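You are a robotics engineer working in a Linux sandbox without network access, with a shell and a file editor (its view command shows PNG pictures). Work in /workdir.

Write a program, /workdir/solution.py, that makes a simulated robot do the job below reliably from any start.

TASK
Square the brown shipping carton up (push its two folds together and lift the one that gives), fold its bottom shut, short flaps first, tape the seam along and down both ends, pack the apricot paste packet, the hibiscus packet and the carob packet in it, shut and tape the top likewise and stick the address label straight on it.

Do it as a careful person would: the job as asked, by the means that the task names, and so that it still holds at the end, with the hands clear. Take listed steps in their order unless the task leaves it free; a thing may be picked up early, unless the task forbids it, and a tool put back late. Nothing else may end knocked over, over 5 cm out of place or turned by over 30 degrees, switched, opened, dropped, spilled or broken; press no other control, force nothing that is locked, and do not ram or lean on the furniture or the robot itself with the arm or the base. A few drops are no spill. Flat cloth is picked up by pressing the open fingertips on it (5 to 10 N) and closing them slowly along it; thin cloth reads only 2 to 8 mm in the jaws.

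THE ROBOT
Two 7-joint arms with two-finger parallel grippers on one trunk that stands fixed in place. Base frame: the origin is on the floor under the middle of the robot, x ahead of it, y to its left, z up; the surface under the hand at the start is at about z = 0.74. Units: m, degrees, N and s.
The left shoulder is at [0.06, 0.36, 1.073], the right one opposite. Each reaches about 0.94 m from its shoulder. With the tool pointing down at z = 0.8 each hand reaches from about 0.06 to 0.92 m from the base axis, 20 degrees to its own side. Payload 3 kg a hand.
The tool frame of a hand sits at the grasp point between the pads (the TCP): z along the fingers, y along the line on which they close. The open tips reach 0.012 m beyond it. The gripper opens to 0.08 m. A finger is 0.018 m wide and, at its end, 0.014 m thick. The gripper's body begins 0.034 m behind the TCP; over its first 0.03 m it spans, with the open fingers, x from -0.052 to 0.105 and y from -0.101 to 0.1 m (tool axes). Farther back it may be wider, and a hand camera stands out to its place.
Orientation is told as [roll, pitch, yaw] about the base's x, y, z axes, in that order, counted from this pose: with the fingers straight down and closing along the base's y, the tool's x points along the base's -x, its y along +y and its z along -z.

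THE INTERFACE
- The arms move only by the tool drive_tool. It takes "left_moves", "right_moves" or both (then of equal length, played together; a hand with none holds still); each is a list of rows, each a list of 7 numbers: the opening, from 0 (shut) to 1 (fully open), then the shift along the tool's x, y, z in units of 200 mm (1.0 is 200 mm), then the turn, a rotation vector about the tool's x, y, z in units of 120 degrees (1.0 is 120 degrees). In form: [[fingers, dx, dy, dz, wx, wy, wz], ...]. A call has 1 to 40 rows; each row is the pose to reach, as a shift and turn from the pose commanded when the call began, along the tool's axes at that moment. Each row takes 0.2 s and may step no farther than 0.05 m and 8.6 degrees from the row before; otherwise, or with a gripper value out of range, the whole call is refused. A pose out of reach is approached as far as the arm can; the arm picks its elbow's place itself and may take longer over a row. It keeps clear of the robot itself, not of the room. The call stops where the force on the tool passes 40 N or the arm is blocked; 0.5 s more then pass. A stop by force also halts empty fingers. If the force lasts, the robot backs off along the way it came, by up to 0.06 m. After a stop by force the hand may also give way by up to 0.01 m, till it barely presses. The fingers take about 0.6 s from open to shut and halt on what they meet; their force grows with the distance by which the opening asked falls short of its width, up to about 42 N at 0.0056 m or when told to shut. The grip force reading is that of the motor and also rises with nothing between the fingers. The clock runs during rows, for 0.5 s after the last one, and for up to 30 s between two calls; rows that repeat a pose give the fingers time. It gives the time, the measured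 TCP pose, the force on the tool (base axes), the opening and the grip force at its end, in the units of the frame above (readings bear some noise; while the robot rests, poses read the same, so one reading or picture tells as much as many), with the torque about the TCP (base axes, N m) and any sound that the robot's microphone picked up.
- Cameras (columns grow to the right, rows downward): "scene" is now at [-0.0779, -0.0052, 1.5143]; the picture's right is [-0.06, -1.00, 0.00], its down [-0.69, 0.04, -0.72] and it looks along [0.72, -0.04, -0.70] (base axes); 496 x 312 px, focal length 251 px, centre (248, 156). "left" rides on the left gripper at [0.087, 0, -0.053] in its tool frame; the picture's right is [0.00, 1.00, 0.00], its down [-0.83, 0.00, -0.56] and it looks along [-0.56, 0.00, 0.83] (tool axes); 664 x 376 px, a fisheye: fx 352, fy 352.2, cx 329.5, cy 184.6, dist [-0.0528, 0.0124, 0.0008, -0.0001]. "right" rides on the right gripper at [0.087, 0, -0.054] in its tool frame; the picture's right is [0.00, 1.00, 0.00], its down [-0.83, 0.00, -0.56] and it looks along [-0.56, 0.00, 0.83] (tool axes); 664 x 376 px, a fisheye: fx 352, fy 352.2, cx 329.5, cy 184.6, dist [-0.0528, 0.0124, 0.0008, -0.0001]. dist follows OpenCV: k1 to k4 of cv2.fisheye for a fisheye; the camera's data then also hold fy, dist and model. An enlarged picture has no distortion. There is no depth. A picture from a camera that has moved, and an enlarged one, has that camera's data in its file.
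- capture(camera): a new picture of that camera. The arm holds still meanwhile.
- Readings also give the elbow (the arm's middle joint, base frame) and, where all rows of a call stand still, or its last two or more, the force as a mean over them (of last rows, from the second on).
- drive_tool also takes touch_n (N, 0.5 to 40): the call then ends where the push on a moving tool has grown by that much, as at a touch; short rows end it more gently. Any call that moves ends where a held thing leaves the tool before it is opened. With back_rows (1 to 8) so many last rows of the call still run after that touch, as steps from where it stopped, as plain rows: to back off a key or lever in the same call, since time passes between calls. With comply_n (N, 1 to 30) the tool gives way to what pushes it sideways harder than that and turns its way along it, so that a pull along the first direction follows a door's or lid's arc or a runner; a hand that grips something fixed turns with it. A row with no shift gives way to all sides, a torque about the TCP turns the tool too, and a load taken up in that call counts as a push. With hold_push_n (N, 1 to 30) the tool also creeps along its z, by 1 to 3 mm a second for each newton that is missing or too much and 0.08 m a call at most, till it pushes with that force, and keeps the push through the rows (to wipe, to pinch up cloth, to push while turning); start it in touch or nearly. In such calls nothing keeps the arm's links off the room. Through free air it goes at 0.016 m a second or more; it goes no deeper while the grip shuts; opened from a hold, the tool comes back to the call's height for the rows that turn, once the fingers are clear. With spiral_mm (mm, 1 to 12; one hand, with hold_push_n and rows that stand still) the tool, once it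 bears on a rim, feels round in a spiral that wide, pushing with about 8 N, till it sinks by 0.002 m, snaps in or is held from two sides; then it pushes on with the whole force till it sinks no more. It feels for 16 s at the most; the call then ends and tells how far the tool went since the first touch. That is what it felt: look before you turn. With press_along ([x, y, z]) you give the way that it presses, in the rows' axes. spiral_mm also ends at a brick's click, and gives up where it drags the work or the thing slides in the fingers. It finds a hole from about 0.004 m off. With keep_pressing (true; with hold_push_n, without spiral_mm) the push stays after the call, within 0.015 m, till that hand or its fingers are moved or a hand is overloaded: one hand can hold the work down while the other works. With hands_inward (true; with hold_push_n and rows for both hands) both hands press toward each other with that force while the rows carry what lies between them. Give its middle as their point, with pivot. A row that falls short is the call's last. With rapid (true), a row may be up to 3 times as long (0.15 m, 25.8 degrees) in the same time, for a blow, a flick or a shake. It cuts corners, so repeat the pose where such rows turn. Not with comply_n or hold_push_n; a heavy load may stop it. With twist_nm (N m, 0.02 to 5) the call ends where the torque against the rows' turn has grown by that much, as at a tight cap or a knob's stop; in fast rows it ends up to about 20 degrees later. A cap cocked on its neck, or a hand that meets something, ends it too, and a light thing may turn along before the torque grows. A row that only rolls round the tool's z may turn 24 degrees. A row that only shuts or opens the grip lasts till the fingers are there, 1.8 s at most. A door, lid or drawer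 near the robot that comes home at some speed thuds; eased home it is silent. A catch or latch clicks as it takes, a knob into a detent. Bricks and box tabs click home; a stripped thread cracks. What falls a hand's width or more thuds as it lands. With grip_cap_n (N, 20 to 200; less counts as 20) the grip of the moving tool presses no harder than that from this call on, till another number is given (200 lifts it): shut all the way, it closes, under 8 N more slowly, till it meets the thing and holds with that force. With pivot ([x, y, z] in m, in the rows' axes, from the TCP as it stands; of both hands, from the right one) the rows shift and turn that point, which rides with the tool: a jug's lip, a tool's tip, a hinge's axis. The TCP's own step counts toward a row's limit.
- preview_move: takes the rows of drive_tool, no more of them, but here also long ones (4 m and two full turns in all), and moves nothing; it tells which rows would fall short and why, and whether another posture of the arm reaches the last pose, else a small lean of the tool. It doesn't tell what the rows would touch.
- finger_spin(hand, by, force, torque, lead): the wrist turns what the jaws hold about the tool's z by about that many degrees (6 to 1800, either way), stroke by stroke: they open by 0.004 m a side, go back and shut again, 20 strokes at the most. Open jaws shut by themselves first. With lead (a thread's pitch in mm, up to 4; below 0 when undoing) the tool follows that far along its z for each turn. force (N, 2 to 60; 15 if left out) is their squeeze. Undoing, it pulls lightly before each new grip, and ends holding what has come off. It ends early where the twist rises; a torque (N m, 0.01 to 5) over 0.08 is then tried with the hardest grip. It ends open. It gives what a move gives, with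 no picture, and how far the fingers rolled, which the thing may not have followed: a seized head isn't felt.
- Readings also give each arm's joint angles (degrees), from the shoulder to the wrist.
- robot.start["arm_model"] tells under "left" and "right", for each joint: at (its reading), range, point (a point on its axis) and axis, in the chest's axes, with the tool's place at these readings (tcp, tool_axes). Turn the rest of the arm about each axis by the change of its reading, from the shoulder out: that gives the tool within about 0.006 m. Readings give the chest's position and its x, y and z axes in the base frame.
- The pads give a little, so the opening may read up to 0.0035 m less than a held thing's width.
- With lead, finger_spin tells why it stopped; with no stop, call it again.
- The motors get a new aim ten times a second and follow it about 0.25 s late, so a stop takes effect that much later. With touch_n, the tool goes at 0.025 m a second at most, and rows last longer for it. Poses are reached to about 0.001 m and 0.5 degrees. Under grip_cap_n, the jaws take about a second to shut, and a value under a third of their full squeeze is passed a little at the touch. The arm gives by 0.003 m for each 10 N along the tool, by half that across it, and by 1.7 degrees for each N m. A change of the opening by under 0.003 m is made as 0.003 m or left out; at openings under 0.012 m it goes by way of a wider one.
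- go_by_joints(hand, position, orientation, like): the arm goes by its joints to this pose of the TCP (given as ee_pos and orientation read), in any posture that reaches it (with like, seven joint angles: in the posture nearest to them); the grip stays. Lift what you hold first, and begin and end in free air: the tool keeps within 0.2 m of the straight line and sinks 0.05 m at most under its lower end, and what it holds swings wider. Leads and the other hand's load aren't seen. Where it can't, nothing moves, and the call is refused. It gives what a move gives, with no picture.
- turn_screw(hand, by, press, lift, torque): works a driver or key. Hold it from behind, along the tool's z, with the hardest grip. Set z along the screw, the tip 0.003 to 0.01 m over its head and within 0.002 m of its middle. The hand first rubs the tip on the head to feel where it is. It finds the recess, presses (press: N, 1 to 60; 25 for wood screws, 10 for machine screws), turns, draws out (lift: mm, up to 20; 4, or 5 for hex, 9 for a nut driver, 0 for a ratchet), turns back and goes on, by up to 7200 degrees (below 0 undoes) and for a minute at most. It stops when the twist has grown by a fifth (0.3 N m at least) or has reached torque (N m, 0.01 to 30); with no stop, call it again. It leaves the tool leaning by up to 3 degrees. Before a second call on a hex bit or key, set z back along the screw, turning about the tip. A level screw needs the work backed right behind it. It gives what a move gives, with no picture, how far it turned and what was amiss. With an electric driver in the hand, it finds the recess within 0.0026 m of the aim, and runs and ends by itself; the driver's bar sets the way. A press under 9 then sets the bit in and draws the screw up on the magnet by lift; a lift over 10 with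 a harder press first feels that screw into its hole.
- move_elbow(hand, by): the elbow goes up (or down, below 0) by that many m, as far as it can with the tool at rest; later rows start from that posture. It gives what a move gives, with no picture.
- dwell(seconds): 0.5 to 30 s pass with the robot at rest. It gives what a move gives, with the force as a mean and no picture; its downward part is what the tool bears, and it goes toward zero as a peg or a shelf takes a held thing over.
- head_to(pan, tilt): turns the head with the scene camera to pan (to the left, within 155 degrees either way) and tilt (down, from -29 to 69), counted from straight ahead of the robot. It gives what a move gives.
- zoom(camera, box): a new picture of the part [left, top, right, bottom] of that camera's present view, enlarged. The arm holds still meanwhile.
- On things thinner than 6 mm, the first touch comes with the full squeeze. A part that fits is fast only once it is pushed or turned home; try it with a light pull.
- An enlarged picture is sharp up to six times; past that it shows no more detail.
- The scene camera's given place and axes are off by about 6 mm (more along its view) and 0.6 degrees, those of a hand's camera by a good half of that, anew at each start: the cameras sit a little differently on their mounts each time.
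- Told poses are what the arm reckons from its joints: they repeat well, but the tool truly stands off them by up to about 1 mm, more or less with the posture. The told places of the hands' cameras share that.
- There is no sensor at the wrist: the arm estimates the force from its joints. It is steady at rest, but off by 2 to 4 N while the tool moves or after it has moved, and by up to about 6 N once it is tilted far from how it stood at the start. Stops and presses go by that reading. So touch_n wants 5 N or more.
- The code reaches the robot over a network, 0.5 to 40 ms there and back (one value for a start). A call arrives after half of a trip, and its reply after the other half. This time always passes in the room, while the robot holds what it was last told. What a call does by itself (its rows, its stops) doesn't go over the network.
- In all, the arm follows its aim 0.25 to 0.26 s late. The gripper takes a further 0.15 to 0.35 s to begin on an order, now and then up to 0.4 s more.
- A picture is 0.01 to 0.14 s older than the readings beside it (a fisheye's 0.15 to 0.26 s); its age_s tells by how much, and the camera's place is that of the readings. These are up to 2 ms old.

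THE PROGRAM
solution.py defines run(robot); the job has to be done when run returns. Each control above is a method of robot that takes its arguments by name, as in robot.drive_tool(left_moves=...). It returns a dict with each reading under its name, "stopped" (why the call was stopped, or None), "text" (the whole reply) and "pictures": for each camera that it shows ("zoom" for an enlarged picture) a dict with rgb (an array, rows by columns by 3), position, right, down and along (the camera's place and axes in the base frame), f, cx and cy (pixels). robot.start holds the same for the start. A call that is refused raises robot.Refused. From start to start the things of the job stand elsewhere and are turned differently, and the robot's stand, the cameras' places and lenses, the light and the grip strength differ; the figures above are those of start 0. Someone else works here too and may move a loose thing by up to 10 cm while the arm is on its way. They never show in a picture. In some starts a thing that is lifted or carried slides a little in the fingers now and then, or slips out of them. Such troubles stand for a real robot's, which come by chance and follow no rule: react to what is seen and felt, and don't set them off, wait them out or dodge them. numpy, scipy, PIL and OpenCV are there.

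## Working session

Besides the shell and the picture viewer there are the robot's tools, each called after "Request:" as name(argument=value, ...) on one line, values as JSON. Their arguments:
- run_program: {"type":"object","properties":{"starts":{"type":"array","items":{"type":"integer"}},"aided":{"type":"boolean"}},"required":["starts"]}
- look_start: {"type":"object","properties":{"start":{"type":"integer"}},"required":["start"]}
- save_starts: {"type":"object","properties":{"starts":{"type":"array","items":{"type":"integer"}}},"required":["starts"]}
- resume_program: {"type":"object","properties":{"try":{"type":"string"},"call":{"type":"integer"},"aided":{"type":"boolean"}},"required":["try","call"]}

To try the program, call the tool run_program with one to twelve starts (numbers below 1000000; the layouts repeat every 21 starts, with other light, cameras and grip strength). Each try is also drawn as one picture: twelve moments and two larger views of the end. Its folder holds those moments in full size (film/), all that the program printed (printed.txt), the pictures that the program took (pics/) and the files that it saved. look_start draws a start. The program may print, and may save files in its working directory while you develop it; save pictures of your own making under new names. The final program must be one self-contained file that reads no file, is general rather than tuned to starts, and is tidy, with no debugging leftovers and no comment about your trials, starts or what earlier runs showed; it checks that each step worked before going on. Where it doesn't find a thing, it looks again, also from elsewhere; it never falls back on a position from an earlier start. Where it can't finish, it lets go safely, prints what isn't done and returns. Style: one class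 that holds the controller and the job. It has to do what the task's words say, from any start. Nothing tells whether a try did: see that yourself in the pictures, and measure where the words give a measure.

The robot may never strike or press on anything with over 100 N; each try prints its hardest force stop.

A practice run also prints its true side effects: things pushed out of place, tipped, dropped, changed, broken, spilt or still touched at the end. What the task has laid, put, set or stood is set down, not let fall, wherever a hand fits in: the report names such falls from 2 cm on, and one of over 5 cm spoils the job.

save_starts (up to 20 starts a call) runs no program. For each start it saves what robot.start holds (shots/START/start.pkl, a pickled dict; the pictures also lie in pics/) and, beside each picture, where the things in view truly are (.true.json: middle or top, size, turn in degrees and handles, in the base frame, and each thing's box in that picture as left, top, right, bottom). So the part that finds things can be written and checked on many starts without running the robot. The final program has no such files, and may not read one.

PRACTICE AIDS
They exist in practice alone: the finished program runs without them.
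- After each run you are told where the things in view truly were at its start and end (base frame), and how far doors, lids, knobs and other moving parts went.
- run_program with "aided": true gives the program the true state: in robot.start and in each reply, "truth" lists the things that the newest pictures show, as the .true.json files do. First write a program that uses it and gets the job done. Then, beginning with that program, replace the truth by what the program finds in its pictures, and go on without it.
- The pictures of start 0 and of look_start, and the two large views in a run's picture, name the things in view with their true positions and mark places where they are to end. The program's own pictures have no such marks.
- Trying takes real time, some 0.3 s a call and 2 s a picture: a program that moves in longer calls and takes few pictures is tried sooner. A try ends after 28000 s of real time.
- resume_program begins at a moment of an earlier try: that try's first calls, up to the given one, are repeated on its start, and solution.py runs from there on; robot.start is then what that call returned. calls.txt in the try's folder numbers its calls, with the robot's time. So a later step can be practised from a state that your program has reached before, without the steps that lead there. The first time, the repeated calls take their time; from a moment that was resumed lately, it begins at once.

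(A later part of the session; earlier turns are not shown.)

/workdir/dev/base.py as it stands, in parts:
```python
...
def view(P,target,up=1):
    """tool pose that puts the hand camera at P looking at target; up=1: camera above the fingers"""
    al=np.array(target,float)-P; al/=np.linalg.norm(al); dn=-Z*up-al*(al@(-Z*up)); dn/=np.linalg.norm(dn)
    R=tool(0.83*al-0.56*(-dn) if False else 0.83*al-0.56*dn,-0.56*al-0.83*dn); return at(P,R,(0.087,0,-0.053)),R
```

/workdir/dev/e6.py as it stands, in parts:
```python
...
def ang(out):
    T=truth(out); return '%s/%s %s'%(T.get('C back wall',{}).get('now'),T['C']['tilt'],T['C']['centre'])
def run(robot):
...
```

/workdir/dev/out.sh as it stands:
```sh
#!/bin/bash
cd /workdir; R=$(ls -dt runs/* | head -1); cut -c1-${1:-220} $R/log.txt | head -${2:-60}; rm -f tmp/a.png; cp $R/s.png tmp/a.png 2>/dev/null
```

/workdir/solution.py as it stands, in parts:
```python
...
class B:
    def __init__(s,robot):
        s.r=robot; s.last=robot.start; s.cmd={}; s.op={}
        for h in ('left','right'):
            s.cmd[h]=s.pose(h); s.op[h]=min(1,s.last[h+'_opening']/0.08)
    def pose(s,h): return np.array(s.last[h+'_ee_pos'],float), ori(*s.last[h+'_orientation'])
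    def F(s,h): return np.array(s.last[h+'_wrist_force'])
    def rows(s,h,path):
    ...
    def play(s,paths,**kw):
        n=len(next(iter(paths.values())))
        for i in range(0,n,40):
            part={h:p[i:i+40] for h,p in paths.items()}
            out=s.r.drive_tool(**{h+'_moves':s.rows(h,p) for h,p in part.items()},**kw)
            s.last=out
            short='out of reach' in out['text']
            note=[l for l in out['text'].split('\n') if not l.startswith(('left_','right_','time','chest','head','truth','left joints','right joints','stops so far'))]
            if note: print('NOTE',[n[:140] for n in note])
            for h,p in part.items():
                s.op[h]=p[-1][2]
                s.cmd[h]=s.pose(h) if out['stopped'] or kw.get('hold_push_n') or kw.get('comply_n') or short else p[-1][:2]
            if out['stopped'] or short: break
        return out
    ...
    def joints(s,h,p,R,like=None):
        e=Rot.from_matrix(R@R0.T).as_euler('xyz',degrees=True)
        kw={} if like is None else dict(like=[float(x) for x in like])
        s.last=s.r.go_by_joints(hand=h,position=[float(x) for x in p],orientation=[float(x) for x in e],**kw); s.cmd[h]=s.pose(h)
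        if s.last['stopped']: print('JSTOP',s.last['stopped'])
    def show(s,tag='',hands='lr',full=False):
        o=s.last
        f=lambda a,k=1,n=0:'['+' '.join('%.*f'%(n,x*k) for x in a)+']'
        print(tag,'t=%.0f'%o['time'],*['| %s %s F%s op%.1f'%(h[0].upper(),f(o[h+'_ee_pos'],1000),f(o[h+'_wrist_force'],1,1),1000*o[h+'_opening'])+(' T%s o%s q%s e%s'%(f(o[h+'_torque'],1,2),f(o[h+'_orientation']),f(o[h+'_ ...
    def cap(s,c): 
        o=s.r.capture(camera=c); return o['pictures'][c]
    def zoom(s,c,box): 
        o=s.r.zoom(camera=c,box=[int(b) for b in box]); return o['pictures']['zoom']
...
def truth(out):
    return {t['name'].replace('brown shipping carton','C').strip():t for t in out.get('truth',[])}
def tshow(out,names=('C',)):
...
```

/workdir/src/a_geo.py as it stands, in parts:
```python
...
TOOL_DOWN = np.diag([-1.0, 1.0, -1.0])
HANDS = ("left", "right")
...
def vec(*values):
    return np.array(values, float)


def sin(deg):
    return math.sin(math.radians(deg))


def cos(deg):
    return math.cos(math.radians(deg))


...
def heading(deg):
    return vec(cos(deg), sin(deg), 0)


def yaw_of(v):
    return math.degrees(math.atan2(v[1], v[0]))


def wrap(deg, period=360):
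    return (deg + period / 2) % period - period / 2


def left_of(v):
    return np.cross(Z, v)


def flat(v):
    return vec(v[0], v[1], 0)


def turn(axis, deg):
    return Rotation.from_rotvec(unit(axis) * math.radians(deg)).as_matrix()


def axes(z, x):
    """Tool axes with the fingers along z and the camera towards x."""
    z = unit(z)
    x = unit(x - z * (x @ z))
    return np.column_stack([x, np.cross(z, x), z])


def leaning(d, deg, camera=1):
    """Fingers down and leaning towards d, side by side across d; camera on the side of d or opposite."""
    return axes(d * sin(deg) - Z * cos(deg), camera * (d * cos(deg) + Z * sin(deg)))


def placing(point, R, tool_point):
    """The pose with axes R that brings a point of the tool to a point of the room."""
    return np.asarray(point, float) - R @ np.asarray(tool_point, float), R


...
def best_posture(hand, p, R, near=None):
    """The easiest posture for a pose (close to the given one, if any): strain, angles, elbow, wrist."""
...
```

```bash
cd /workdir; cat > src/b_move.py <<'E'


TABLE = 0.74
HALF_LONG, HALF_WIDE, WALL, FLAP, BOARD = 0.105, 0.07, 0.101, 0.07, 0.0035
ROLLER = vec(0.141, -0.053, 0)


class Failed(Exception):
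    """A step that did not work and cannot be made good."""


class Job:
    def __init__(self, robot):
        self.robot = robot
        self.state = robot.start
        self.aim = {hand: self.pose(hand) for hand in HANDS}
        self.jaws = {hand: min(1.0, self.state[hand + "_opening"] / 0.08) for hand in HANDS}

    # ---------------------------------------------------------------- the arms

    def pose(self, hand):
        R = Rotation.from_euler("xyz", self.state[hand + "_orientation"], degrees=True).as_matrix()
        return vec(*self.state[hand + "_ee_pos"]), R @ TOOL_DOWN

    def force(self, hand):
        return vec(*self.state[hand + "_wrist_force"])

    def wait(self, seconds):
        self.state = self.robot.dwell(seconds=seconds)

    def rows(self, hand, path):
        p0, R0 = self.aim[hand]
        return [[float(jaws), *(R0.T @ (p - p0) / 0.2).tolist(),
                 *(Rotation.from_matrix(R0.T @ R).as_rotvec() / math.radians(120)).tolist()] for p, R, jaws in path]

    def follow(self, ways, step=0.04, swing=7.5, rest=0, **options):
        """Drives the hands through equally long lists of (position, axes[, opening]); tells if they got there."""
        paths = {hand: [] for hand in ways}
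        last = {hand: (*self.aim[hand], self.jaws[hand]) for hand in ways}
        for goals in zip(*ways.values()):
            legs, count = {}, 1
            for hand, goal in zip(ways, goals):
                p0, R0, jaws = last[hand]
                p, R, jaws = last[hand] = (*goal, jaws)[:3]
                w = Rotation.from_matrix(R0.T @ R).as_rotvec()
                legs[hand] = p0, R0, p - p0, w, jaws
                count = max(count, math.ceil(np.linalg.norm(p - p0) / step),
                            math.ceil(math.degrees(np.linalg.norm(w)) / swing))
            for hand, (p0, R0, shift, w, jaws) in legs.items():
                paths[hand] += [(p0 + shift * k / count, R0 @ Rotation.from_rotvec(w * k / count).as_matrix(), jaws)
                                for k in range(1, count + 1)]
        for hand in paths:
            paths[hand] += [last[hand]] * rest
        for first in range(0, len(next(iter(paths.values()))), 40):
            parts = {hand: path[first:first + 40] for hand, path in paths.items()}
            self.state = self.robot.drive_tool(
                **{hand + "_moves": self.rows(hand, part) for hand, part in parts.items()}, **options)
            short = bool(self.state["stopped"]) or "out of reach" in self.state["text"]
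            for hand, part in parts.items():
                self.jaws[hand] = part[-1][2]
                self.aim[hand] = self.pose(hand) if short or "hold_push_n" in options else part[-1][:2]
            if short:
                return False
        return True

    def move(self, goals, **options):
        return self.follow({hand: [goal] for hand, goal in goals.items()}, **options)

    def shift(self, shifts, **options):
        return self.move({hand: (self.aim[hand][0] + by, self.aim[hand][1]) for hand, by in shifts.items()}, **options)

    def grip(self, hands, opening, rest=3):
        self.move({hand: (*self.aim[hand], opening) for hand in hands}, rest=rest)

    def swing_to(self, hand, p, R, near=None):
        """Takes a hand through free air to a pose, in the easiest posture for it."""
        like = best_posture(hand, p, R, near)[1]
        if like is None:
            raise Failed(f"the {hand} hand cannot reach {np.round(p, 2)}")
        angles = Rotation.from_matrix(R @ TOOL_DOWN).as_euler("xyz", degrees=True)
        self.state = self.robot.go_by_joints(hand=hand, position=p.tolist(), orientation=angles.tolist(),
                                             like=like.tolist())
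        self.aim[hand] = self.pose(hand)

    def approach(self, goals, height=1.05):
        """Brings the hands over their goals, turned as needed there, and down to them."""
        self.shift({hand: Z * max(0, height - self.aim[hand][0][2]) for hand in goals})
        for hand, (p, R, *_) in goals.items():
            self.swing_to(hand, flat(p) + Z * max(height, p[2]), R, best_posture(hand, p, R)[1])
        return self.move(goals)
E
cat > src/c_steps.py <<'E'

    # ---------------------------------------------------------------- the carton

    def square(self, a, u):
        """a: the middle of the fold on the table at the left; u: from there towards the other fold."""
        upright, slanted, stop_edge, lift_edge = leaning(u, 0, -1), leaning(-u, 8), (-0.009, 0, 0.012), (0.009, 0, 0.012)

        def stop(angle, push):
            clear = max(0, 0.0465 - 0.053 * cos(angle) / max(sin(angle), 0.01))
            return placing(a + (push - clear) * u + (0.001 + 0.005 * (angle > 55)) * Z, upright, stop_edge)

        def fold(angle, push, press=0.0):
            corner = a + 2 * HALF_LONG * u + 2 * HALF_WIDE * (cos(angle) * u + sin(angle) * Z)
            return placing(corner - push * u + (0.004 + 0.004 * max(0, cos(angle)) - press) * Z, slanted, lift_edge)

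        self.approach({"left": (stop(0, -0.01)[0] + 0.04 * Z, upright, 0.7),
                       "right": (fold(0, -0.01)[0] + 0.04 * Z, slanted, 0.7)}, 0.95)
        self.move({"left": stop(0, -0.008), "right": fold(0, -0.008)}, step=0.012)
        self.move({"left": stop(0, 0.017), "right": fold(0, 0.017)}, step=0.004)
        arc = ((4, .017), (7, .016), (11, .012), (15, .008), (20, .005), (30, .003), (40, .002), (50, .002),
               (60, .002), (70, .002), (80, .002), (90, .002))
        self.follow({"left": [stop(*s) for s in arc], "right": [fold(*s, 0.002 * (s[0] > 55)) for s in arc]}, step=0.007)
        self.log("at 90")
        self.move({"right": fold(90, 0.002, 0.008)}, step=0.003)
        self.log("pressed")
        self.shift({"left": 0.07 * Z - 0.01 * u})
        self.shift({"left": 0.17 * Z - 0.1 * u})
        self.follow({"right": [fold(angle, 0.002, 0.008 - (angle - 90) / 9000) for angle in range(95, 136, 5)]}, step=0.008)
        self.log("over")
        self.wait(5)
        self.log("held")
        self.follow({"right": [fold(angle, 0, -0.001) for angle in range(130, 79, -10)]}, step=0.012)
        self.shift({"right": 0.03 * Z + 0.02 * u})

    def tumble(self, start, end, k, half, outline, cone=55, lean=50):
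        """Clamps the carton along k (towards the left hand) at start, turns its near side up and sets it down at end."""
        ahead = -left_of(k)

        def clamp(centre, angle, gap):
            d = -Z * cos(cone - angle) + ahead * sin(cone - angle)
            return {hand: (*placing(centre - n * (half + gap), axes(n * sin(lean) + d * cos(lean), d * sin(lean) - n * cos(lean)),
                                    (-0.009, 0, 0.012)), 0.6) for hand, n in (("left", -k), ("right", k))}

        self.approach(clamp(start, 0, 0.015))
        self.move(clamp(start, 0, -0.005), step=0.004)
        self.log("clamped")
        ways = []
        for angle in (0, 0, *range(6, 91, 6)):
            depth = max(x * sin(angle) - z * cos(angle) for x, z in outline)
            ways.append(clamp(flat(start + (end - start) * angle / 90) + Z * (TABLE + depth + 0.015), angle, -0.005))
        self.follow({hand: [way[hand] for way in ways] for hand in HANDS}, step=0.02)
        self.log("turned")
        self.move(clamp(flat(end) + Z * (TABLE + depth + 0.0005), 90, -0.005), step=0.004)
        self.log("down")
        self.move(clamp(flat(end) + Z * (TABLE + depth + 0.0005), 90, 0.02), step=0.005)

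    def short_flaps(self, centre, k, rim):
        hinge = rim - BOARD

        def push(along, up):
            goals = {}
            for hand, n in (("left", -k), ("right", k)):
                R = axes(n * sin(20) - Z * cos(20), left_of(k))
                finger = (0, 0.047 * np.sign(R[:, 1] @ n), 0.012)
                goals[hand] = (*placing(flat(centre) + n * (along - HALF_LONG) + Z * (hinge + up), R, finger), 1)
            return goals

        self.approach(push(-0.025, 0.045), 1.08)
        ways = [push(*s) for s in ((-0.008, 0.045), (0.02, 0.04), (0.033, 0.025), (0.038, 0.005), (0.038, -0.01), (0.033, -0.023))]
        self.follow({hand: [way[hand] for way in ways] for hand in HANDS}, step=0.006)
        self.log("short")
        self.wait(6)
        self.log("held")
        self.move(push(0.035, 0.04), step=0.012)
        self.move(push(-0.02, 0.1))

    def slide(self, hand, centre, u, to_centre, to_u, top, side):
        """Takes the carton by a standing long flap and slides it to another place and heading."""
        def pinch(c, d):
            return flat(c) + side * left_of(d) * (HALF_WIDE + BOARD / 2) + Z * (top - 0.012), axes(-Z, -d)

        p, R = pinch(centre, u)
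        self.approach({hand: (p + 0.04 * Z, R, 0.6)})
        self.move({hand: (p, R)}, step=0.015)
        self.grip([hand], 0, 5)
        self.log("pinched")
        angle = wrap(yaw_of(to_u) - yaw_of(u))
        self.follow({hand: [pinch(centre + (to_centre - centre) * f, turn(Z, angle * f) @ u) for f in np.linspace(0, 1, 9)[1:]]},
                    step=0.015, swing=5)
        self.grip([hand], 0.5)
        self.shift({hand: 0.06 * Z})

    def long_flaps(self, centre, u, rim):
        def push(angle, r=0.048):
            goals = {}
            for hand, n in (("left", -left_of(u)), ("right", left_of(u))):
                point = (flat(centre) + n * (r * sin(angle) - BOARD * cos(angle) - HALF_WIDE)
                         + Z * (rim + r * cos(angle) + BOARD * sin(angle)))
                goals[hand] = (*placing(point, leaning(n, 38, -1), (0.009 if angle > 52 else -0.009, 0, 0.012)), 0.7)
            return goals

        self.approach(push(-20), 1.08)
        ways = [push(angle) for angle in range(0, 91, 15)]
        self.follow({hand: [way[hand] for way in ways] for hand in HANDS}, step=0.007)
        self.log("long")
        self.wait(6)
        self.log("held")
        self.follow({hand: [way[hand] for way in ways[:1:-1]] for hand in HANDS}, step=0.012)
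E
cat > dev/dbg.py <<'E'

# ---- development helpers
from PIL import Image
_LOG=open('log.txt','w')
def print(*a): _LOG.write(' '.join(str(x) for x in a)+'\n'); _LOG.flush()
def truth(out): return {t['name'].replace('brown shipping carton','C').strip():t for t in out.get('truth',[])}
def project(pic,P):
    d=np.asarray(P,float)-pic['position']; x,y,z=d@pic['right'],d@pic['down'],d@pic['along']
    if pic.get('model')=='fisheye':
        r=np.hypot(x,y)+1e-12; t=np.arctan2(r,z); k=pic['dist']; td=t*(1+k[0]*t**2+k[1]*t**4+k[2]*t**6+k[3]*t**8)
        return np.stack([pic['cx']+pic['f']*td*x/r,pic['cy']+pic['fy']*td*y/r],-1)
    return np.stack([pic['cx']+pic['f']*x/z,pic['cy']+pic['f']*y/z],-1)
class Spy:
    def __init__(s,r): s.r=r; s.start=r.start; s.Refused=r.Refused; s.n=0
    def __getattr__(s,name):
        def f(**kw):
            s.n+=1; out=getattr(s.r,name)(**kw)
            note=[l[:130] for l in out['text'].split('\n') if name in('drive_tool','go_by_joints') and not l.startswith(('left_','right_','time','chest','head','truth','left joints','right joints','stops so far'))]
            if note: print('   NOTE',s.n,name,note)
            return out
        return f
class Dev(Job):
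    def __init__(s,robot): super().__init__(Spy(robot)); s.pics=[]
    def log(s,tag='',hands='lr',full=False):
        o=s.state; f=lambda a,k=1,n=0:'['+' '.join('%.*f'%(n,x*k) for x in a)+']'; T=truth(o)
        a=' '.join('%s=%.0f'%(''.join(w[0] for w in n.split()[1:]),t['now']) for n,t in sorted(T.items()) if 'now' in t and abs(t['now'])>1.5 and 'back wall' not in n)
        if 'C' in T: a+=' C%s y%.0f t%s'%(f(T['C']['centre'],1000),T['C']['yaw'],T['C']['tilt'])
        print('#%d'%s.robot.n,tag,'t=%.0f'%o['time'],*['| %s %s F%s'%(h[0].upper(),f(o[h+'_ee_pos'],1000),f(o[h+'_wrist_force']))+(' op%.1f T%s q%s e%s'%(1000*o[h+'_opening'],f(o[h+'_torque'],1,2),f(o[h+'_joint angles']),f(o[h+'_elbow'],100)) if full else '') for h in HANDS if h[0] in hands],'|',a)
    def snap(s,P,w=150,c='scene',flip=False):
        o=s.robot.capture(camera=c); s.state=o if 'left_ee_pos' in o else {**s.state,**o}; pic=o['pictures'][c]; u,v=project(pic,P); H,W=pic['rgb'].shape[:2]; h=w*H/W
        u=min(max(u,w/2),W-w/2); v=min(max(v,h/2),H-h/2)
        im=s.robot.zoom(camera=c,box=[int(b) for b in (u-w/2,v-h/2,u+w/2,v+h/2)])['pictures']['zoom']['rgb']
        s.pics.append(im[::-1,::-1].copy() if flip else im); s.sheet(); return truth(o)
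    def sheet(s,cols=4,W=330):
        ims=[Image.fromarray(p).resize((W,W*p.shape[0]//p.shape[1]),Image.LANCZOS) for p in s.pics]; H=max(i.size[1] for i in ims); cols=min(cols,len(ims))
        m=Image.new('RGB',(W*cols,H*((len(ims)+cols-1)//cols)))
        for k,i in enumerate(ims): m.paste(i,((k%cols)*W,(k//cols)*H))
        m.save('s.png')
E
cat > dev/f1.py <<'E'
def run(robot):
    j=Dev(robot); T=truth(robot.start); c=flat(T['C']['centre'])+TABLE*Z; u=heading(T['C']['yaw']); v=left_of(u)
    j.square(c-HALF_LONG*u,u); T=j.snap(c+0.07*Z); j.log('squared')
    c=flat(T['C']['centre'])+TABLE*Z; u=heading(T['C']['yaw']); end=vec(0.69,-0.03,0)
    j.tumble(c+0.09*Z,end,-u,HALF_LONG+BOARD,[(x,z) for x in (-0.1205,0.1205) for z in (-0.09,0.057)])
    T=j.snap(end+0.86*Z); j.log('stood')
    c=flat(T['C']['centre']); u=heading(T['C']['yaw']); c=c-left_of(u)*(HALF_WIDE+BOARD/2)*np.sign(left_of(u)@(c-end)); print(c,T['C'])
    rim=TABLE+FLAP+WALL
    j.short_flaps(c,-u,rim); T=j.snap(c+rim*Z); j.log('short done')
    t=heading(25); to=vec(0.68,-0.03,0)
    j.shift({'right':vec(-0.05,-0.15,0.05)})
    j.slide('left',c,-u,to,t,rim+FLAP,1); T=j.snap(c+rim*Z); j.log('slid')
    j.long_flaps(to,t,rim); T=j.snap(c+rim*Z); j.log('long done')
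E
cat > dev/mk.sh <<'E'
#!/bin/bash
cd /workdir; cat src/a_geo.py src/b_move.py src/c_steps.py dev/dbg.py dev/$1.py > solution.py; python3 -c "import ast;ast.parse(open('solution.py').read())"
E
chmod +x dev/mk.sh; dev/mk.sh f1
```

```text
(no output)
```

Request:
run_program(starts=[0], aided=true)

```text
start 0: the program ran to its end; ended at 124 s after 56 calls; force stops 0; side effects: none; picture: runs/019_start0/film.png
truly, at the start (base frame, m): brown shipping carton middle [0.688, 0.038, 0.742], turned -85.0 degrees; apricot paste packet middle [0.73, 0.441, 0.759], turned -1.0 degrees; brown shipping carton inside top [0.643, 0.034, 0.813], turned -85.0 degrees; hibiscus packet middle [0.729, 0.356, 0.764], turned -1.0 degrees; carob packet middle [0.727, 0.271, 0.762], turned -1.0 degrees; address label middle [0.637, -0.451, 0.815], turned -73.0 degrees; brown shipping carton back wall middle [0.7, -0.102, 0.751], turned to 178.0 degrees (shut 90.0, open 0.0); brown shipping carton back bottom flap middle [0.614, -0.109, 0.751], turned to 0.0 degrees (shut 90.0, open 0.0); brown shipping carton back top flap middle [0.786, -0.094, 0.751], turned to 0.0 degrees (shut 90.0, open 0.0); packet tray middle [0.729, 0.356, 0.746], turned -91.0 degrees; brown shipping carton front bottom flap middle [0.602, 0.03, 0.742], turned to 0.0 degrees (shut 90.0, open 0.0); brown shipping carton left wall middle [0.685, 0.073, 0.748], turned to 2.0 degrees (shut 90.0, open 0.0); brown shipping carton front top flap middle [0.774, 0.045, 0.742], turned to 0.0 degrees (shut 90.0, open 0.0); brown shipping carton left bottom flap middle [0.603, 0.066, 0.748], turned to 0.0 degrees (shut 90.0, open 0.0); label feeder middle [0.662, -0.443, 0.777], turned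 -73.0 degrees; brown shipping carton left top flap middle [0.767, 0.08, 0.748], turned to 0.0 degrees (shut 90.0, open 0.0)
truly, at the end (base frame, m): brown shipping carton middle [0.693, 0.119, 0.748], turned -93.0 degrees; apricot paste packet middle [0.73, 0.441, 0.759], turned -1.0 degrees; brown shipping carton inside top [0.648, 0.117, 0.819], turned -93.0 degrees; hibiscus packet middle [0.729, 0.356, 0.764], turned -1.0 degrees; carob packet middle [0.727, 0.271, 0.762], turned -1.0 degrees; address label middle [0.637, -0.451, 0.815], turned -73.0 degrees; brown shipping carton back wall middle [0.686, -0.019, 0.772], turned to 168.4 degrees (shut 90.0, open 0.0); brown shipping carton back bottom flap middle [0.599, -0.015, 0.772], turned to 0.6 degrees (shut 90.0, open 0.0); brown shipping carton back top flap middle [0.772, -0.024, 0.772], turned to 0.1 degrees (shut 90.0, open 0.0); brown shipping carton right wall middle [0.684, -0.055, 0.752], turned to 11.6 degrees (shut 90.0, open 0.0); brown shipping carton right top flap middle [0.766, -0.059, 0.752], turned to -0.0 degrees (shut 90.0, open 0.0); brown shipping carton right bottom flap middle [0.602, -0.051, 0.752], turned to 0.1 degrees (shut 90.0, open 0.0); brown shipping carton left wall middle [0.695, 0.155, 0.768], turned to 11.6 degrees (shut 90.0, open 0.0); brown shipping carton left bottom flap middle [0.612, 0.159, 0.768], turned to 0.0 degrees (shut 90.0, open 0.0); brown shipping carton front bottom flap middle [0.607, 0.124, 0.748], turned to 0.1 degrees (shut 90.0, open 0.0); brown shipping carton left top flap middle [0.777, 0.151, 0.768], turned to 0.6 degrees (shut 90.0, open 0.0)
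truly, parts that move: brown shipping carton back wall turns from 90 (shut) to 0 (open) degrees: 178 at the start, 102.8 to 178 on the way, 168.4 at the end; brown shipping carton back bottom flap turns from 90 (shut) to 0 (open) degrees: 0 at the start, 0 to 0.6 on the way, 0.6 at the end; brown shipping carton back top flap turns from 90 (shut) to 0 (open) degrees: 0 at the start, 0 to 0.1 on the way, 0.1 at the end; brown shipping carton front bottom flap turns from 90 (shut) to 0 (open) degrees: 0 at the start, 0 to 0.1 on the way, 0.1 at the end; brown shipping carton left wall turns from 90 (shut) to 0 (open) degrees: 2 at the start, 2 to 77.3 on the way, 11.6 at the end; brown shipping carton front top flap turns from 90 (shut) to 0 (open) degrees: 0 at the start, 0 to 0.1 on the way, 0 at the end; brown shipping carton left bottom flap turns from 90 (shut) to 0 (open) degrees: 0 at the start, 0 to 0 on the way, 0 at the end; brown shipping carton left top flap turns from 90 (shut) to 0 (open) degrees: 0 at the start, 0 to 1.4 on the way, 0.6 at the end
```

```bash
/workdir/dev/out.sh
```

```text
#7 at 90 t=19 | L [677 202 767] F[-5 15 18] | R [699 -82 893] F[1 -13 -1] | lw=77 C[687 63 743] y-85 t1
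#8 pressed t=20 | L [677 203 766] F[-4 15 17] | R [699 -83 891] F[-1 -13 5] | lw=77 C[687 63 742] y-85 t0
#11 over t=28 | L [664 305 998] F[-0 0 2] | R [688 22 850] F[-1 -2 -1] | lw=32 C[679 108 742] y-87 t0
#12 held t=33 | L [664 305 998] F[0 0 2] | R [688 22 850] F[-1 -2 -1] | lw=32 C[679 108 742] y-87 t0
#16 squared t=38 | L [664 305 998] F[0 1 1] | R [702 -121 924] F[0 0 -2] | lw=32 C[679 108 742] y-87 t0
#21 clamped t=55 | L [672 226 830] F[2 2 -2] | R [684 -10 830] F[1 -2 -2] | lw=6 C[693 119 748] y-93 t3
#22 turned t=59 | L [684 89 876] F[3 3 -1] | R [696 -148 876] F[-2 0 -0] | lw=12 C[693 119 748] y-93 t3
#23 down t=60 | L [684 88 862] F[3 2 0] | R [697 -148 861] F[-2 -1 1] | lw=12 C[693 119 748] y-93 t3
#26 stood t=62 | L [683 114 862] F[1 0 -3] | R [698 -173 860] F[-2 1 0] | lw=12 C[693 119 748] y-93 t3
[0.76465167 0.1152449  0.        ] {'name': 'brown shipping carton', 'centre': [0.693, 0.119, 0.748], 'size': [0.21, 0.101, 0.004], 'yaw': -93.0, 'tilt': 3, 'foot_top_z': [0.74, 0.756]}
#31 short t=76 | L [771 236 879] F[-0 0 -0] | R [759 -4 880] F[-0 -0 -0] | lw=12 C[693 119 748] y-93 t3
#32 held t=82 | L [771 236 879] F[-0 0 -1] | R [759 -4 880] F[0 -0 -0] | lw=12 C[693 119 748] y-93 t3
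#36 short done t=85 | L [774 289 1002] F[0 0 -0] | R [756 -58 1003] F[0 -1 -0] | lw=12 C[693 119 748] y-93 t3
#42 pinched t=95 | L [694 119 970] F[-0 0 1] | R [705 -208 1052] F[-0 -1 -2] | lw=12 C[693 119 748] y-93 t3
#47 slid t=102 | L [650 35 1030] F[2 -1 -1] | R [705 -208 1052] F[-0 -1 -2] | lw=12 C[693 119 748] y-93 t3
#52 long t=115 | L [670 -9 930] F[1 2 -0] | R [689 -50 930] F[-1 -1 -2] | lw=12 C[693 119 748] y-93 t3
#53 held t=122 | L [670 -9 930] F[1 2 -0] | R [689 -50 930] F[-1 -1 -2] | lw=12 C[693 119 748] y-93 t3
#56 long done t=124 | L [653 28 958] F[2 -0 -2] | R [707 -88 958] F[-1 -0 -1] | lw=12 C[693 119 748] y-93 t3
```

```bash
cd /workdir; python3 - <<'E'
s=open('src/c_steps.py').read()
a=s.index("    def square("); b=s.index("    def tumble(")
s=s[:a]+'''    def square(self, a, u, run=0.08):
        """a: the middle of the fold on the table at the left; u: from there towards the other fold."""
        slanted = leaning(-u, 8)

        def base(angle):
            return a + u * min(run, 2 * HALF_WIDE * (1 - cos(angle)))

        def stop(angle, push):
            lean = np.interp(angle, (40, 68), (0, 23))
            p, R = placing(base(angle) + push * u + (0.001 + 0.018 * sin(lean)) * Z, leaning(u, lean, -1), (-0.009, 0, 0.012))
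            corner = p + R @ vec(-0.052, 0, -0.04) - base(angle)
            return p - u * max(0, corner @ u - corner[2] * cos(angle) / max(sin(angle), 0.01) + BOARD - push), R

        def fold(angle, push, press=0.0):
            corner = base(angle) + 2 * HALF_LONG * u + 2 * HALF_WIDE * (cos(angle) * u + sin(angle) * Z)
            return placing(corner - push * u + (0.004 + 0.004 * max(0, cos(angle)) - press) * Z, slanted, (0.009, 0, 0.012))

        self.approach({"left": (stop(0, -0.01)[0] + 0.04 * Z, stop(0, 0)[1], 0.7),
                       "right": (fold(0, -0.01)[0] + 0.04 * Z, slanted, 0.7)}, 0.95)
        self.move({"left": stop(0, -0.008), "right": fold(0, -0.008)}, step=0.012)
        self.move({"left": stop(0, 0.017), "right": fold(0, 0.017)}, step=0.004)
        arc = ((4, .017), (7, .016), (11, .012), (15, .008), (20, .005), (30, .003), (40, .002), (50, .002),
               (60, .002), (68, .002), (75, .002))
        self.follow({"left": [stop(*s) for s in arc], "right": [fold(*s, 0.002 * (s[0] > 55)) for s in arc]}, step=0.007)
        self.log("at 75")
        arc = ((80, 0.005), (85, 0.008), (90, 0.008))
        self.follow({"left": [stop(s[0], 0.002) for s in arc], "right": [fold(s[0], 0.002, s[1]) for s in arc]}, step=0.005)
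        self.log("pressed")
        self.shift({"left": 0.05 * Z - 0.03 * u})
        self.shift({"left": 0.17 * Z - 0.1 * u})
        self.log("free")
        self.follow({"right": [fold(angle, 0.002, 0.008 - (angle - 90) / 9000) for angle in range(95, 136, 5)]}, step=0.008)
        self.log("over")
        self.wait(5)
        self.log("held")
        self.follow({"right": [fold(angle, 0, -0.001) for angle in range(130, 79, -10)]}, step=0.012)
        self.shift({"right": 0.03 * Z + 0.02 * u})

'''+s[b:]
open('src/c_steps.py','w').write(s)
s=open('dev/f1.py').read()
s=s.replace("    j.square(","""    R=leaning(u,0,-1); p=c+0.07*u+0.024*Z
    j.approach({'left':(p+0.01*Z,R,1)},0.95); j.move({'left':(p-0.008*Z,R)},step=0.003); j.log('press','l')
    j.shift({'left':0.02*u},step=0.004); j.log('drag','l'); j.shift({'left':-0.02*u},step=0.004); j.log('drag','l'); j.shift({'left':0.05*Z})
    T=truth(robot.capture(camera='scene')); c=flat(T['C']['centre'])+TABLE*Z
    j.square(""")
s=s.replace("j.log('squared')","j.log('squared')\n    if T['C back wall']['now']>110: return")
open('dev/f1.py','w').write(s)
E
dev/mk.sh f1
```

```text
(no output)
```

Request:
run_program(starts=[0], aided=true)

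```text
start 0: the program crashed; ended at 1 s after 2 calls; force stops 0; side effects: none; picture: runs/020_start0/film.png
truly, at the start (base frame, m): brown shipping carton middle [0.688, 0.038, 0.742], turned -85.0 degrees; apricot paste packet middle [0.73, 0.441, 0.759], turned -1.0 degrees; brown shipping carton inside top [0.643, 0.034, 0.813], turned -85.0 degrees; hibiscus packet middle [0.729, 0.356, 0.764], turned -1.0 degrees; carob packet middle [0.727, 0.271, 0.762], turned -1.0 degrees; address label middle [0.637, -0.451, 0.815], turned -73.0 degrees; brown shipping carton back wall middle [0.7, -0.102, 0.751], turned to 178.0 degrees (shut 90.0, open 0.0); brown shipping carton back bottom flap middle [0.614, -0.109, 0.751], turned to 0.0 degrees (shut 90.0, open 0.0); brown shipping carton back top flap middle [0.786, -0.094, 0.751], turned to 0.0 degrees (shut 90.0, open 0.0); packet tray middle [0.729, 0.356, 0.746], turned -91.0 degrees; brown shipping carton front bottom flap middle [0.602, 0.03, 0.742], turned to 0.0 degrees (shut 90.0, open 0.0); brown shipping carton left wall middle [0.685, 0.073, 0.748], turned to 2.0 degrees (shut 90.0, open 0.0); brown shipping carton front top flap middle [0.774, 0.045, 0.742], turned to 0.0 degrees (shut 90.0, open 0.0); brown shipping carton left bottom flap middle [0.603, 0.066, 0.748], turned to 0.0 degrees (shut 90.0, open 0.0); label feeder middle [0.662, -0.443, 0.777], turned -73.0 degrees; brown shipping carton left top flap middle [0.767, 0.08, 0.748], turned to 0.0 degrees (shut 90.0, open 0.0)
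truly, at the end (base frame, m): brown shipping carton middle [0.688, 0.038, 0.742], turned -85.0 degrees; apricot paste packet middle [0.73, 0.441, 0.759], turned -1.0 degrees; brown shipping carton inside top [0.643, 0.034, 0.813], turned -85.0 degrees; hibiscus packet middle [0.729, 0.356, 0.764], turned -1.0 degrees; carob packet middle [0.727, 0.271, 0.762], turned -1.0 degrees; address label middle [0.637, -0.451, 0.815], turned -73.0 degrees; brown shipping carton back wall middle [0.7, -0.102, 0.751], turned to 178.0 degrees (shut 90.0, open 0.0); brown shipping carton back bottom flap middle [0.614, -0.109, 0.751], turned to 0.0 degrees (shut 90.0, open 0.0); brown shipping carton back top flap middle [0.786, -0.094, 0.751], turned to 0.0 degrees (shut 90.0, open 0.0); packet tray middle [0.729, 0.356, 0.746], turned -91.0 degrees; brown shipping carton front bottom flap middle [0.602, 0.03, 0.742], turned to 0.0 degrees (shut 90.0, open 0.0); brown shipping carton left wall middle [0.685, 0.073, 0.748], turned to 2.0 degrees (shut 90.0, open 0.0); brown shipping carton front top flap middle [0.774, 0.045, 0.742], turned to 0.0 degrees (shut 90.0, open 0.0); brown shipping carton left bottom flap middle [0.603, 0.066, 0.748], turned to 0.0 degrees (shut 90.0, open 0.0); label feeder middle [0.662, -0.443, 0.777], turned -73.0 degrees; brown shipping carton left top flap middle [0.767, 0.08, 0.748], turned to 0.0 degrees (shut 90.0, open 0.0)
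truly, parts that move: brown shipping carton back wall turns from 90 (shut) to 0 (open) degrees: 178 at the start, 178 to 178 on the way, 178 at the end; brown shipping carton back bottom flap turns from 90 (shut) to 0 (open) degrees: 0 at the start, 0 to 0 on the way, 0 at the end; brown shipping carton back top flap turns from 90 (shut) to 0 (open) degrees: 0 at the start, 0 to 0 on the way, 0 at the end; brown shipping carton front bottom flap turns from 90 (shut) to 0 (open) degrees: 0 at the start, 0 to 0 on the way, 0 at the end; brown shipping carton left wall turns from 90 (shut) to 0 (open) degrees: 2 at the start, 2 to 2 on the way, 2 at the end; brown shipping carton front top flap turns from 90 (shut) to 0 (open) degrees: 0 at the start, 0 to 0 on the way, 0 at the end; brown shipping carton left bottom flap turns from 90 (shut) to 0 (open) degrees: 0 at the start, 0 to 0 on the way, 0 at the end; brown shipping carton left top flap turns from 90 (shut) to 0 (open) degrees: 0 at the start, 0 to 0 on the way, 0 at the end
Traceback (most recent call last):
  File "solution.py", line 371, in run
    j.approach({'left':(p+0.01*Z,R,1)},0.95); j.move({'left':(p-0.008*Z,R)},step=0.003); j.log('press','l')
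    ~~~~~~~~~~^^^^^^^^^^^^^^^^^^^^^^^^^^^^^^
  File "solution.py", line 213, in approach
    self.swing_to(hand, flat(p) + Z * max(height, p[2]), R, best_posture(hand, p, R)[1])
    ~~~~~~~~~~~~~^^^^^^^^^^^^^^^^^^^^^^^^^^^^^^^^^^^^^^^^^^^^^^^^^^^^^^^^^^^^^^^^^^^^^^^
  File "solution.py", line 205, in swing_to
    self.state = self.robot.go_by_joints(hand=hand, position=p.tolist(), orientation=angles.tolist(),
                 ~~~~~~~~~~~~~~~~~~~~~~~^^^^^^^^^^^^^^^^^^^^^^^^^^^^^^^^^^^^^^^^^^^^^^^^^^^^^^^^^^^^^
  File "solution.py", line 346, in f
    s.n+=1; out=getattr(s.r,name)(**kw)
                ~~~~~~~~~~~~~~~~~^^^^^^
Refused: it found no way there; nothing moved
```

```bash
/workdir/dev/out.sh
```

```text
(no output)
```

```bash
cd /workdir; cat >> src/b_move.py <<'E'

    def park(self, *hands):
        """Lifts the hands and takes them to their own sides, out of the head camera's view."""
        self.shift({hand: Z * max(0, 1.08 - self.aim[hand][0][2]) for hand in hands})
        for hand in hands:
            self.swing_to(hand, SHOULDER[hand] + vec(0.42, 0, 0.05), TOOL_DOWN)
E
sed -i "s/    R=leaning(u,0,-1); p=c/    j.park('right'); R=leaning(u,0,-1); p=c/; s/j.shift({'left':0.05\*Z})/j.shift({'left':0.05*Z}); j.park('left')/" dev/f1.py; dev/mk.sh f1
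```

```text
(no output)
```

Request:
run_program(starts=[0], aided=true)

```text
start 0: the program ran to its end; ended at 138 s after 68 calls; force stops 2, the hardest at 46 N; side effects: parcel back bottom is still touched; parcel front bottom is still touched; picture: runs/021_start0/film.png
truly, at the start (base frame, m): brown shipping carton middle [0.688, 0.038, 0.742], turned -85.0 degrees; apricot paste packet middle [0.73, 0.441, 0.759], turned -1.0 degrees; brown shipping carton inside top [0.643, 0.034, 0.813], turned -85.0 degrees; hibiscus packet middle [0.729, 0.356, 0.764], turned -1.0 degrees; carob packet middle [0.727, 0.271, 0.762], turned -1.0 degrees; address label middle [0.637, -0.451, 0.815], turned -73.0 degrees; brown shipping carton back wall middle [0.7, -0.102, 0.751], turned to 178.0 degrees (shut 90.0, open 0.0); brown shipping carton back bottom flap middle [0.614, -0.109, 0.751], turned to 0.0 degrees (shut 90.0, open 0.0); brown shipping carton back top flap middle [0.786, -0.094, 0.751], turned to 0.0 degrees (shut 90.0, open 0.0); packet tray middle [0.729, 0.356, 0.746], turned -91.0 degrees; brown shipping carton front bottom flap middle [0.602, 0.03, 0.742], turned to 0.0 degrees (shut 90.0, open 0.0); brown shipping carton left wall middle [0.685, 0.073, 0.748], turned to 2.0 degrees (shut 90.0, open 0.0); brown shipping carton front top flap middle [0.774, 0.045, 0.742], turned to 0.0 degrees (shut 90.0, open 0.0); brown shipping carton left bottom flap middle [0.603, 0.066, 0.748], turned to 0.0 degrees (shut 90.0, open 0.0); label feeder middle [0.662, -0.443, 0.777], turned -73.0 degrees; brown shipping carton left top flap middle [0.767, 0.08, 0.748], turned to 0.0 degrees (shut 90.0, open 0.0)
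truly, at the end (base frame, m): brown shipping carton middle [0.658, 0.028, 0.861], turned -157.0 degrees; apricot paste packet middle [0.73, 0.441, 0.759], turned -1.0 degrees; brown shipping carton inside top [0.687, -0.038, 0.906], turned -157.0 degrees; hibiscus packet middle [0.729, 0.356, 0.764], turned -1.0 degrees; carob packet middle [0.727, 0.271, 0.762], turned -1.0 degrees; address label middle [0.637, -0.451, 0.815], turned -73.0 degrees; brown shipping carton front bottom flap middle [0.661, 0.021, 0.947], turned to 12.2 degrees (shut 90.0, open 0.0); brown shipping carton back bottom flap middle [0.712, -0.097, 0.947], turned to 12.3 degrees (shut 90.0, open 0.0); brown shipping carton back wall middle [0.715, -0.104, 0.861], turned to 90.2 degrees (shut 90.0, open 0.0); brown shipping carton left bottom flap middle [0.753, -0.009, 0.917], turned to 76.6 degrees (shut 90.0, open 0.0); brown shipping carton right bottom flap middle [0.621, -0.067, 0.916], turned to 77.8 degrees (shut 90.0, open 0.0); brown shipping carton left wall middle [0.785, 0.004, 0.862], turned to 89.8 degrees (shut 90.0, open 0.0); brown shipping carton right wall middle [0.589, -0.081, 0.861], turned to 89.8 degrees (shut 90.0, open 0.0); brown shipping carton front top flap middle [0.658, 0.028, 0.775], turned to -0.1 degrees (shut 90.0, open 0.0); brown shipping carton back top flap middle [0.715, -0.103, 0.775], turned to 2.3 degrees (shut 90.0, open 0.0); brown shipping carton left top flap middle [0.785, 0.004, 0.779], turned to 0.0 degrees (shut 90.0, open 0.0)
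truly, parts that move: brown shipping carton back wall turns from 90 (shut) to 0 (open) degrees: 178 at the start, 45 to 178 on the way, 90.2 at the end; brown shipping carton back bottom flap turns from 90 (shut) to 0 (open) degrees: 0 at the start, 0 to 12.4 on the way, 12.3 at the end; brown shipping carton back top flap turns from 90 (shut) to 0 (open) degrees: 0 at the start, 0 to 2.3 on the way, 2.3 at the end; brown shipping carton front bottom flap turns from 90 (shut) to 0 (open) degrees: 0 at the start, 0 to 12.6 on the way, 12.2 at the end; brown shipping carton left wall turns from 90 (shut) to 0 (open) degrees: 2 at the start, 2 to 135 on the way, 89.8 at the end; brown shipping carton front top flap turns from 90 (shut) to 0 (open) degrees: 0 at the start, -1.3 to 0.7 on the way, -0.1 at the end; brown shipping carton left bottom flap turns from 90 (shut) to 0 (open) degrees: 0 at the start, 0 to 129.5 on the way, 76.6 at the end; brown shipping carton left top flap turns from 90 (shut) to 0 (open) degrees: 0 at the start, 0 to 0 on the way, 0 at the end
```

```bash
/workdir/dev/out.sh
```

```text
#6 press t=9 | L [696 -32 764] F[-3 0 13] | lw=2 C[689 37 742] y-85 t0
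#7 drag t=11 | L [698 -51 764] F[0 5 10] | lw=2 C[692 19 742] y-85 t0
#8 drag t=13 | L [696 -36 764] F[-0 -5 8] | lw=2 C[688 34 742] y-85 t0
#18 at 75 t=35 | L [685 74 755] F[1 6 -1] | R [708 -196 890] F[-2 -4 1] | lw=76 C[696 -45 744] y-85 t1
#19 pressed t=38 | L [684 94 756] F[0 4 0] | R [706 -159 894] F[-2 -5 10] | lw=89 C[696 -42 742] y-85 t0
#21 free t=41 | L [673 222 976] F[2 1 -1] | R [706 -158 894] F[-1 -2 11] | lw=90 C[696 -42 742] y-85 t0
#22 over t=45 | L [673 222 976] F[2 1 -1] | R [697 -60 856] F[-1 -4 8] | lw=135 C[696 -43 742] y-85 t0
#23 held t=50 | L [673 222 976] F[2 1 -1] | R [697 -60 856] F[-0 -4 8] | lw=135 C[696 -43 742] y-85 t0
#27 squared t=55 | L [673 223 975] F[2 1 -0] | R [708 -204 924] F[-0 0 -2] | lw=90 rw=90 C[696 -46 742] y-85 t0
#32 clamped t=72 | L [685 78 830] F[2 9 1] | R [706 -168 830] F[0 -9 -1] | lw=90 rw=90 C[697 -45 742] y-85 t0
#33 turned t=76 | L [681 94 876] F[1 9 -2] | R [701 -152 877] F[-0 -6 -1] | lw=90 rw=90 C[603 -37 876] y-85 t90
#34 down t=77 | L [681 94 862] F[1 10 -2] | R [701 -152 863] F[-1 -7 1] | lw=90 rw=90 C[603 -37 862] y-85 t90
#37 stood t=78 | L [678 114 862] F[2 0 -2] | R [702 -173 862] F[-1 1 -2] | lw=90 rw=90 C[602 -37 861] y-85 t90
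[ 0.67347697 -0.03074658  0.        ] {'name': 'brown shipping carton', 'centre': [0.602, -0.037, 0.861], 'size': [0.21, 0.101, 0.004], 'yaw': -85.0, 'tilt': 90, 'foot_top_z': [0.811, 0.912]}
#42 short t=92 | L [664 88 882] F[0 -1 4] | R [684 -149 882] F[1 1 4] | lbf=129 lw=90 rbf=131 rw=90 C[603 -35 861] y-85 t90
#43 held t=99 | L [664 88 882] F[0 -1 4] | R [684 -149 882] F[1 1 4] | lbf=130 lw=90 rbf=132 rw=90 C[603 -35 861] y-85 t90
#47 short done t=102 | L [659 142 1002] F[2 -1 -1] | R [688 -203 1002] F[0 0 -1] | lbf=77 lw=90 rbf=78 rw=90 C[602 -35 861] y-85 t90
#53 pinched t=112 | L [601 -37 969] F[-0 -0 0] | R [638 -353 1054] F[-1 -0 -1] | lbf=76 lw=90 rbf=78 rw=90 C[601 -36 861] y-85 t90
#58 slid t=118 | L [649 36 1029] F[-0 -1 -2] | R [638 -353 1054] F[-0 -1 -0] | lbf=76 lw=89 rbf=78 rw=89 C[650 36 861] y-155 t90
   NOTE 63 drive_tool ['stopped in row 10 (left hand): the force on the tool passed its limit at 46 N (the readings are from after the stop); the commande']
#63 long t=130 | L [652 36 962] F[-2 5 2] | R [718 -105 963] F[2 -6 -0] | bbf=12 btf=2 fbf=13 lbf=77 lw=90 rbf=78 rw=90 C[655 31 861] y-156 t90
#64 held t=136 | L [652 36 962] F[-2 5 2] | R [718 -105 963] F[2 -6 0] | bbf=12 btf=2 fbf=13 lbf=77 lw=90 rbf=78 rw=90 C[655 31 861] y-156 t90
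   NOTE 65 drive_tool ['stopped in row 3 (left hand): the force on the tool passed its limit at 46 N (the readings are from after the stop); the commanded']
#67 long done t=138 | L [655 34 961] F[-3 7 5] | R [720 -108 963] F[4 -5 2] | bbf=12 btf=2 fbf=12 lbf=77 lw=90 rbf=78 rw=90 C[658 28 861] y-157 t90
```

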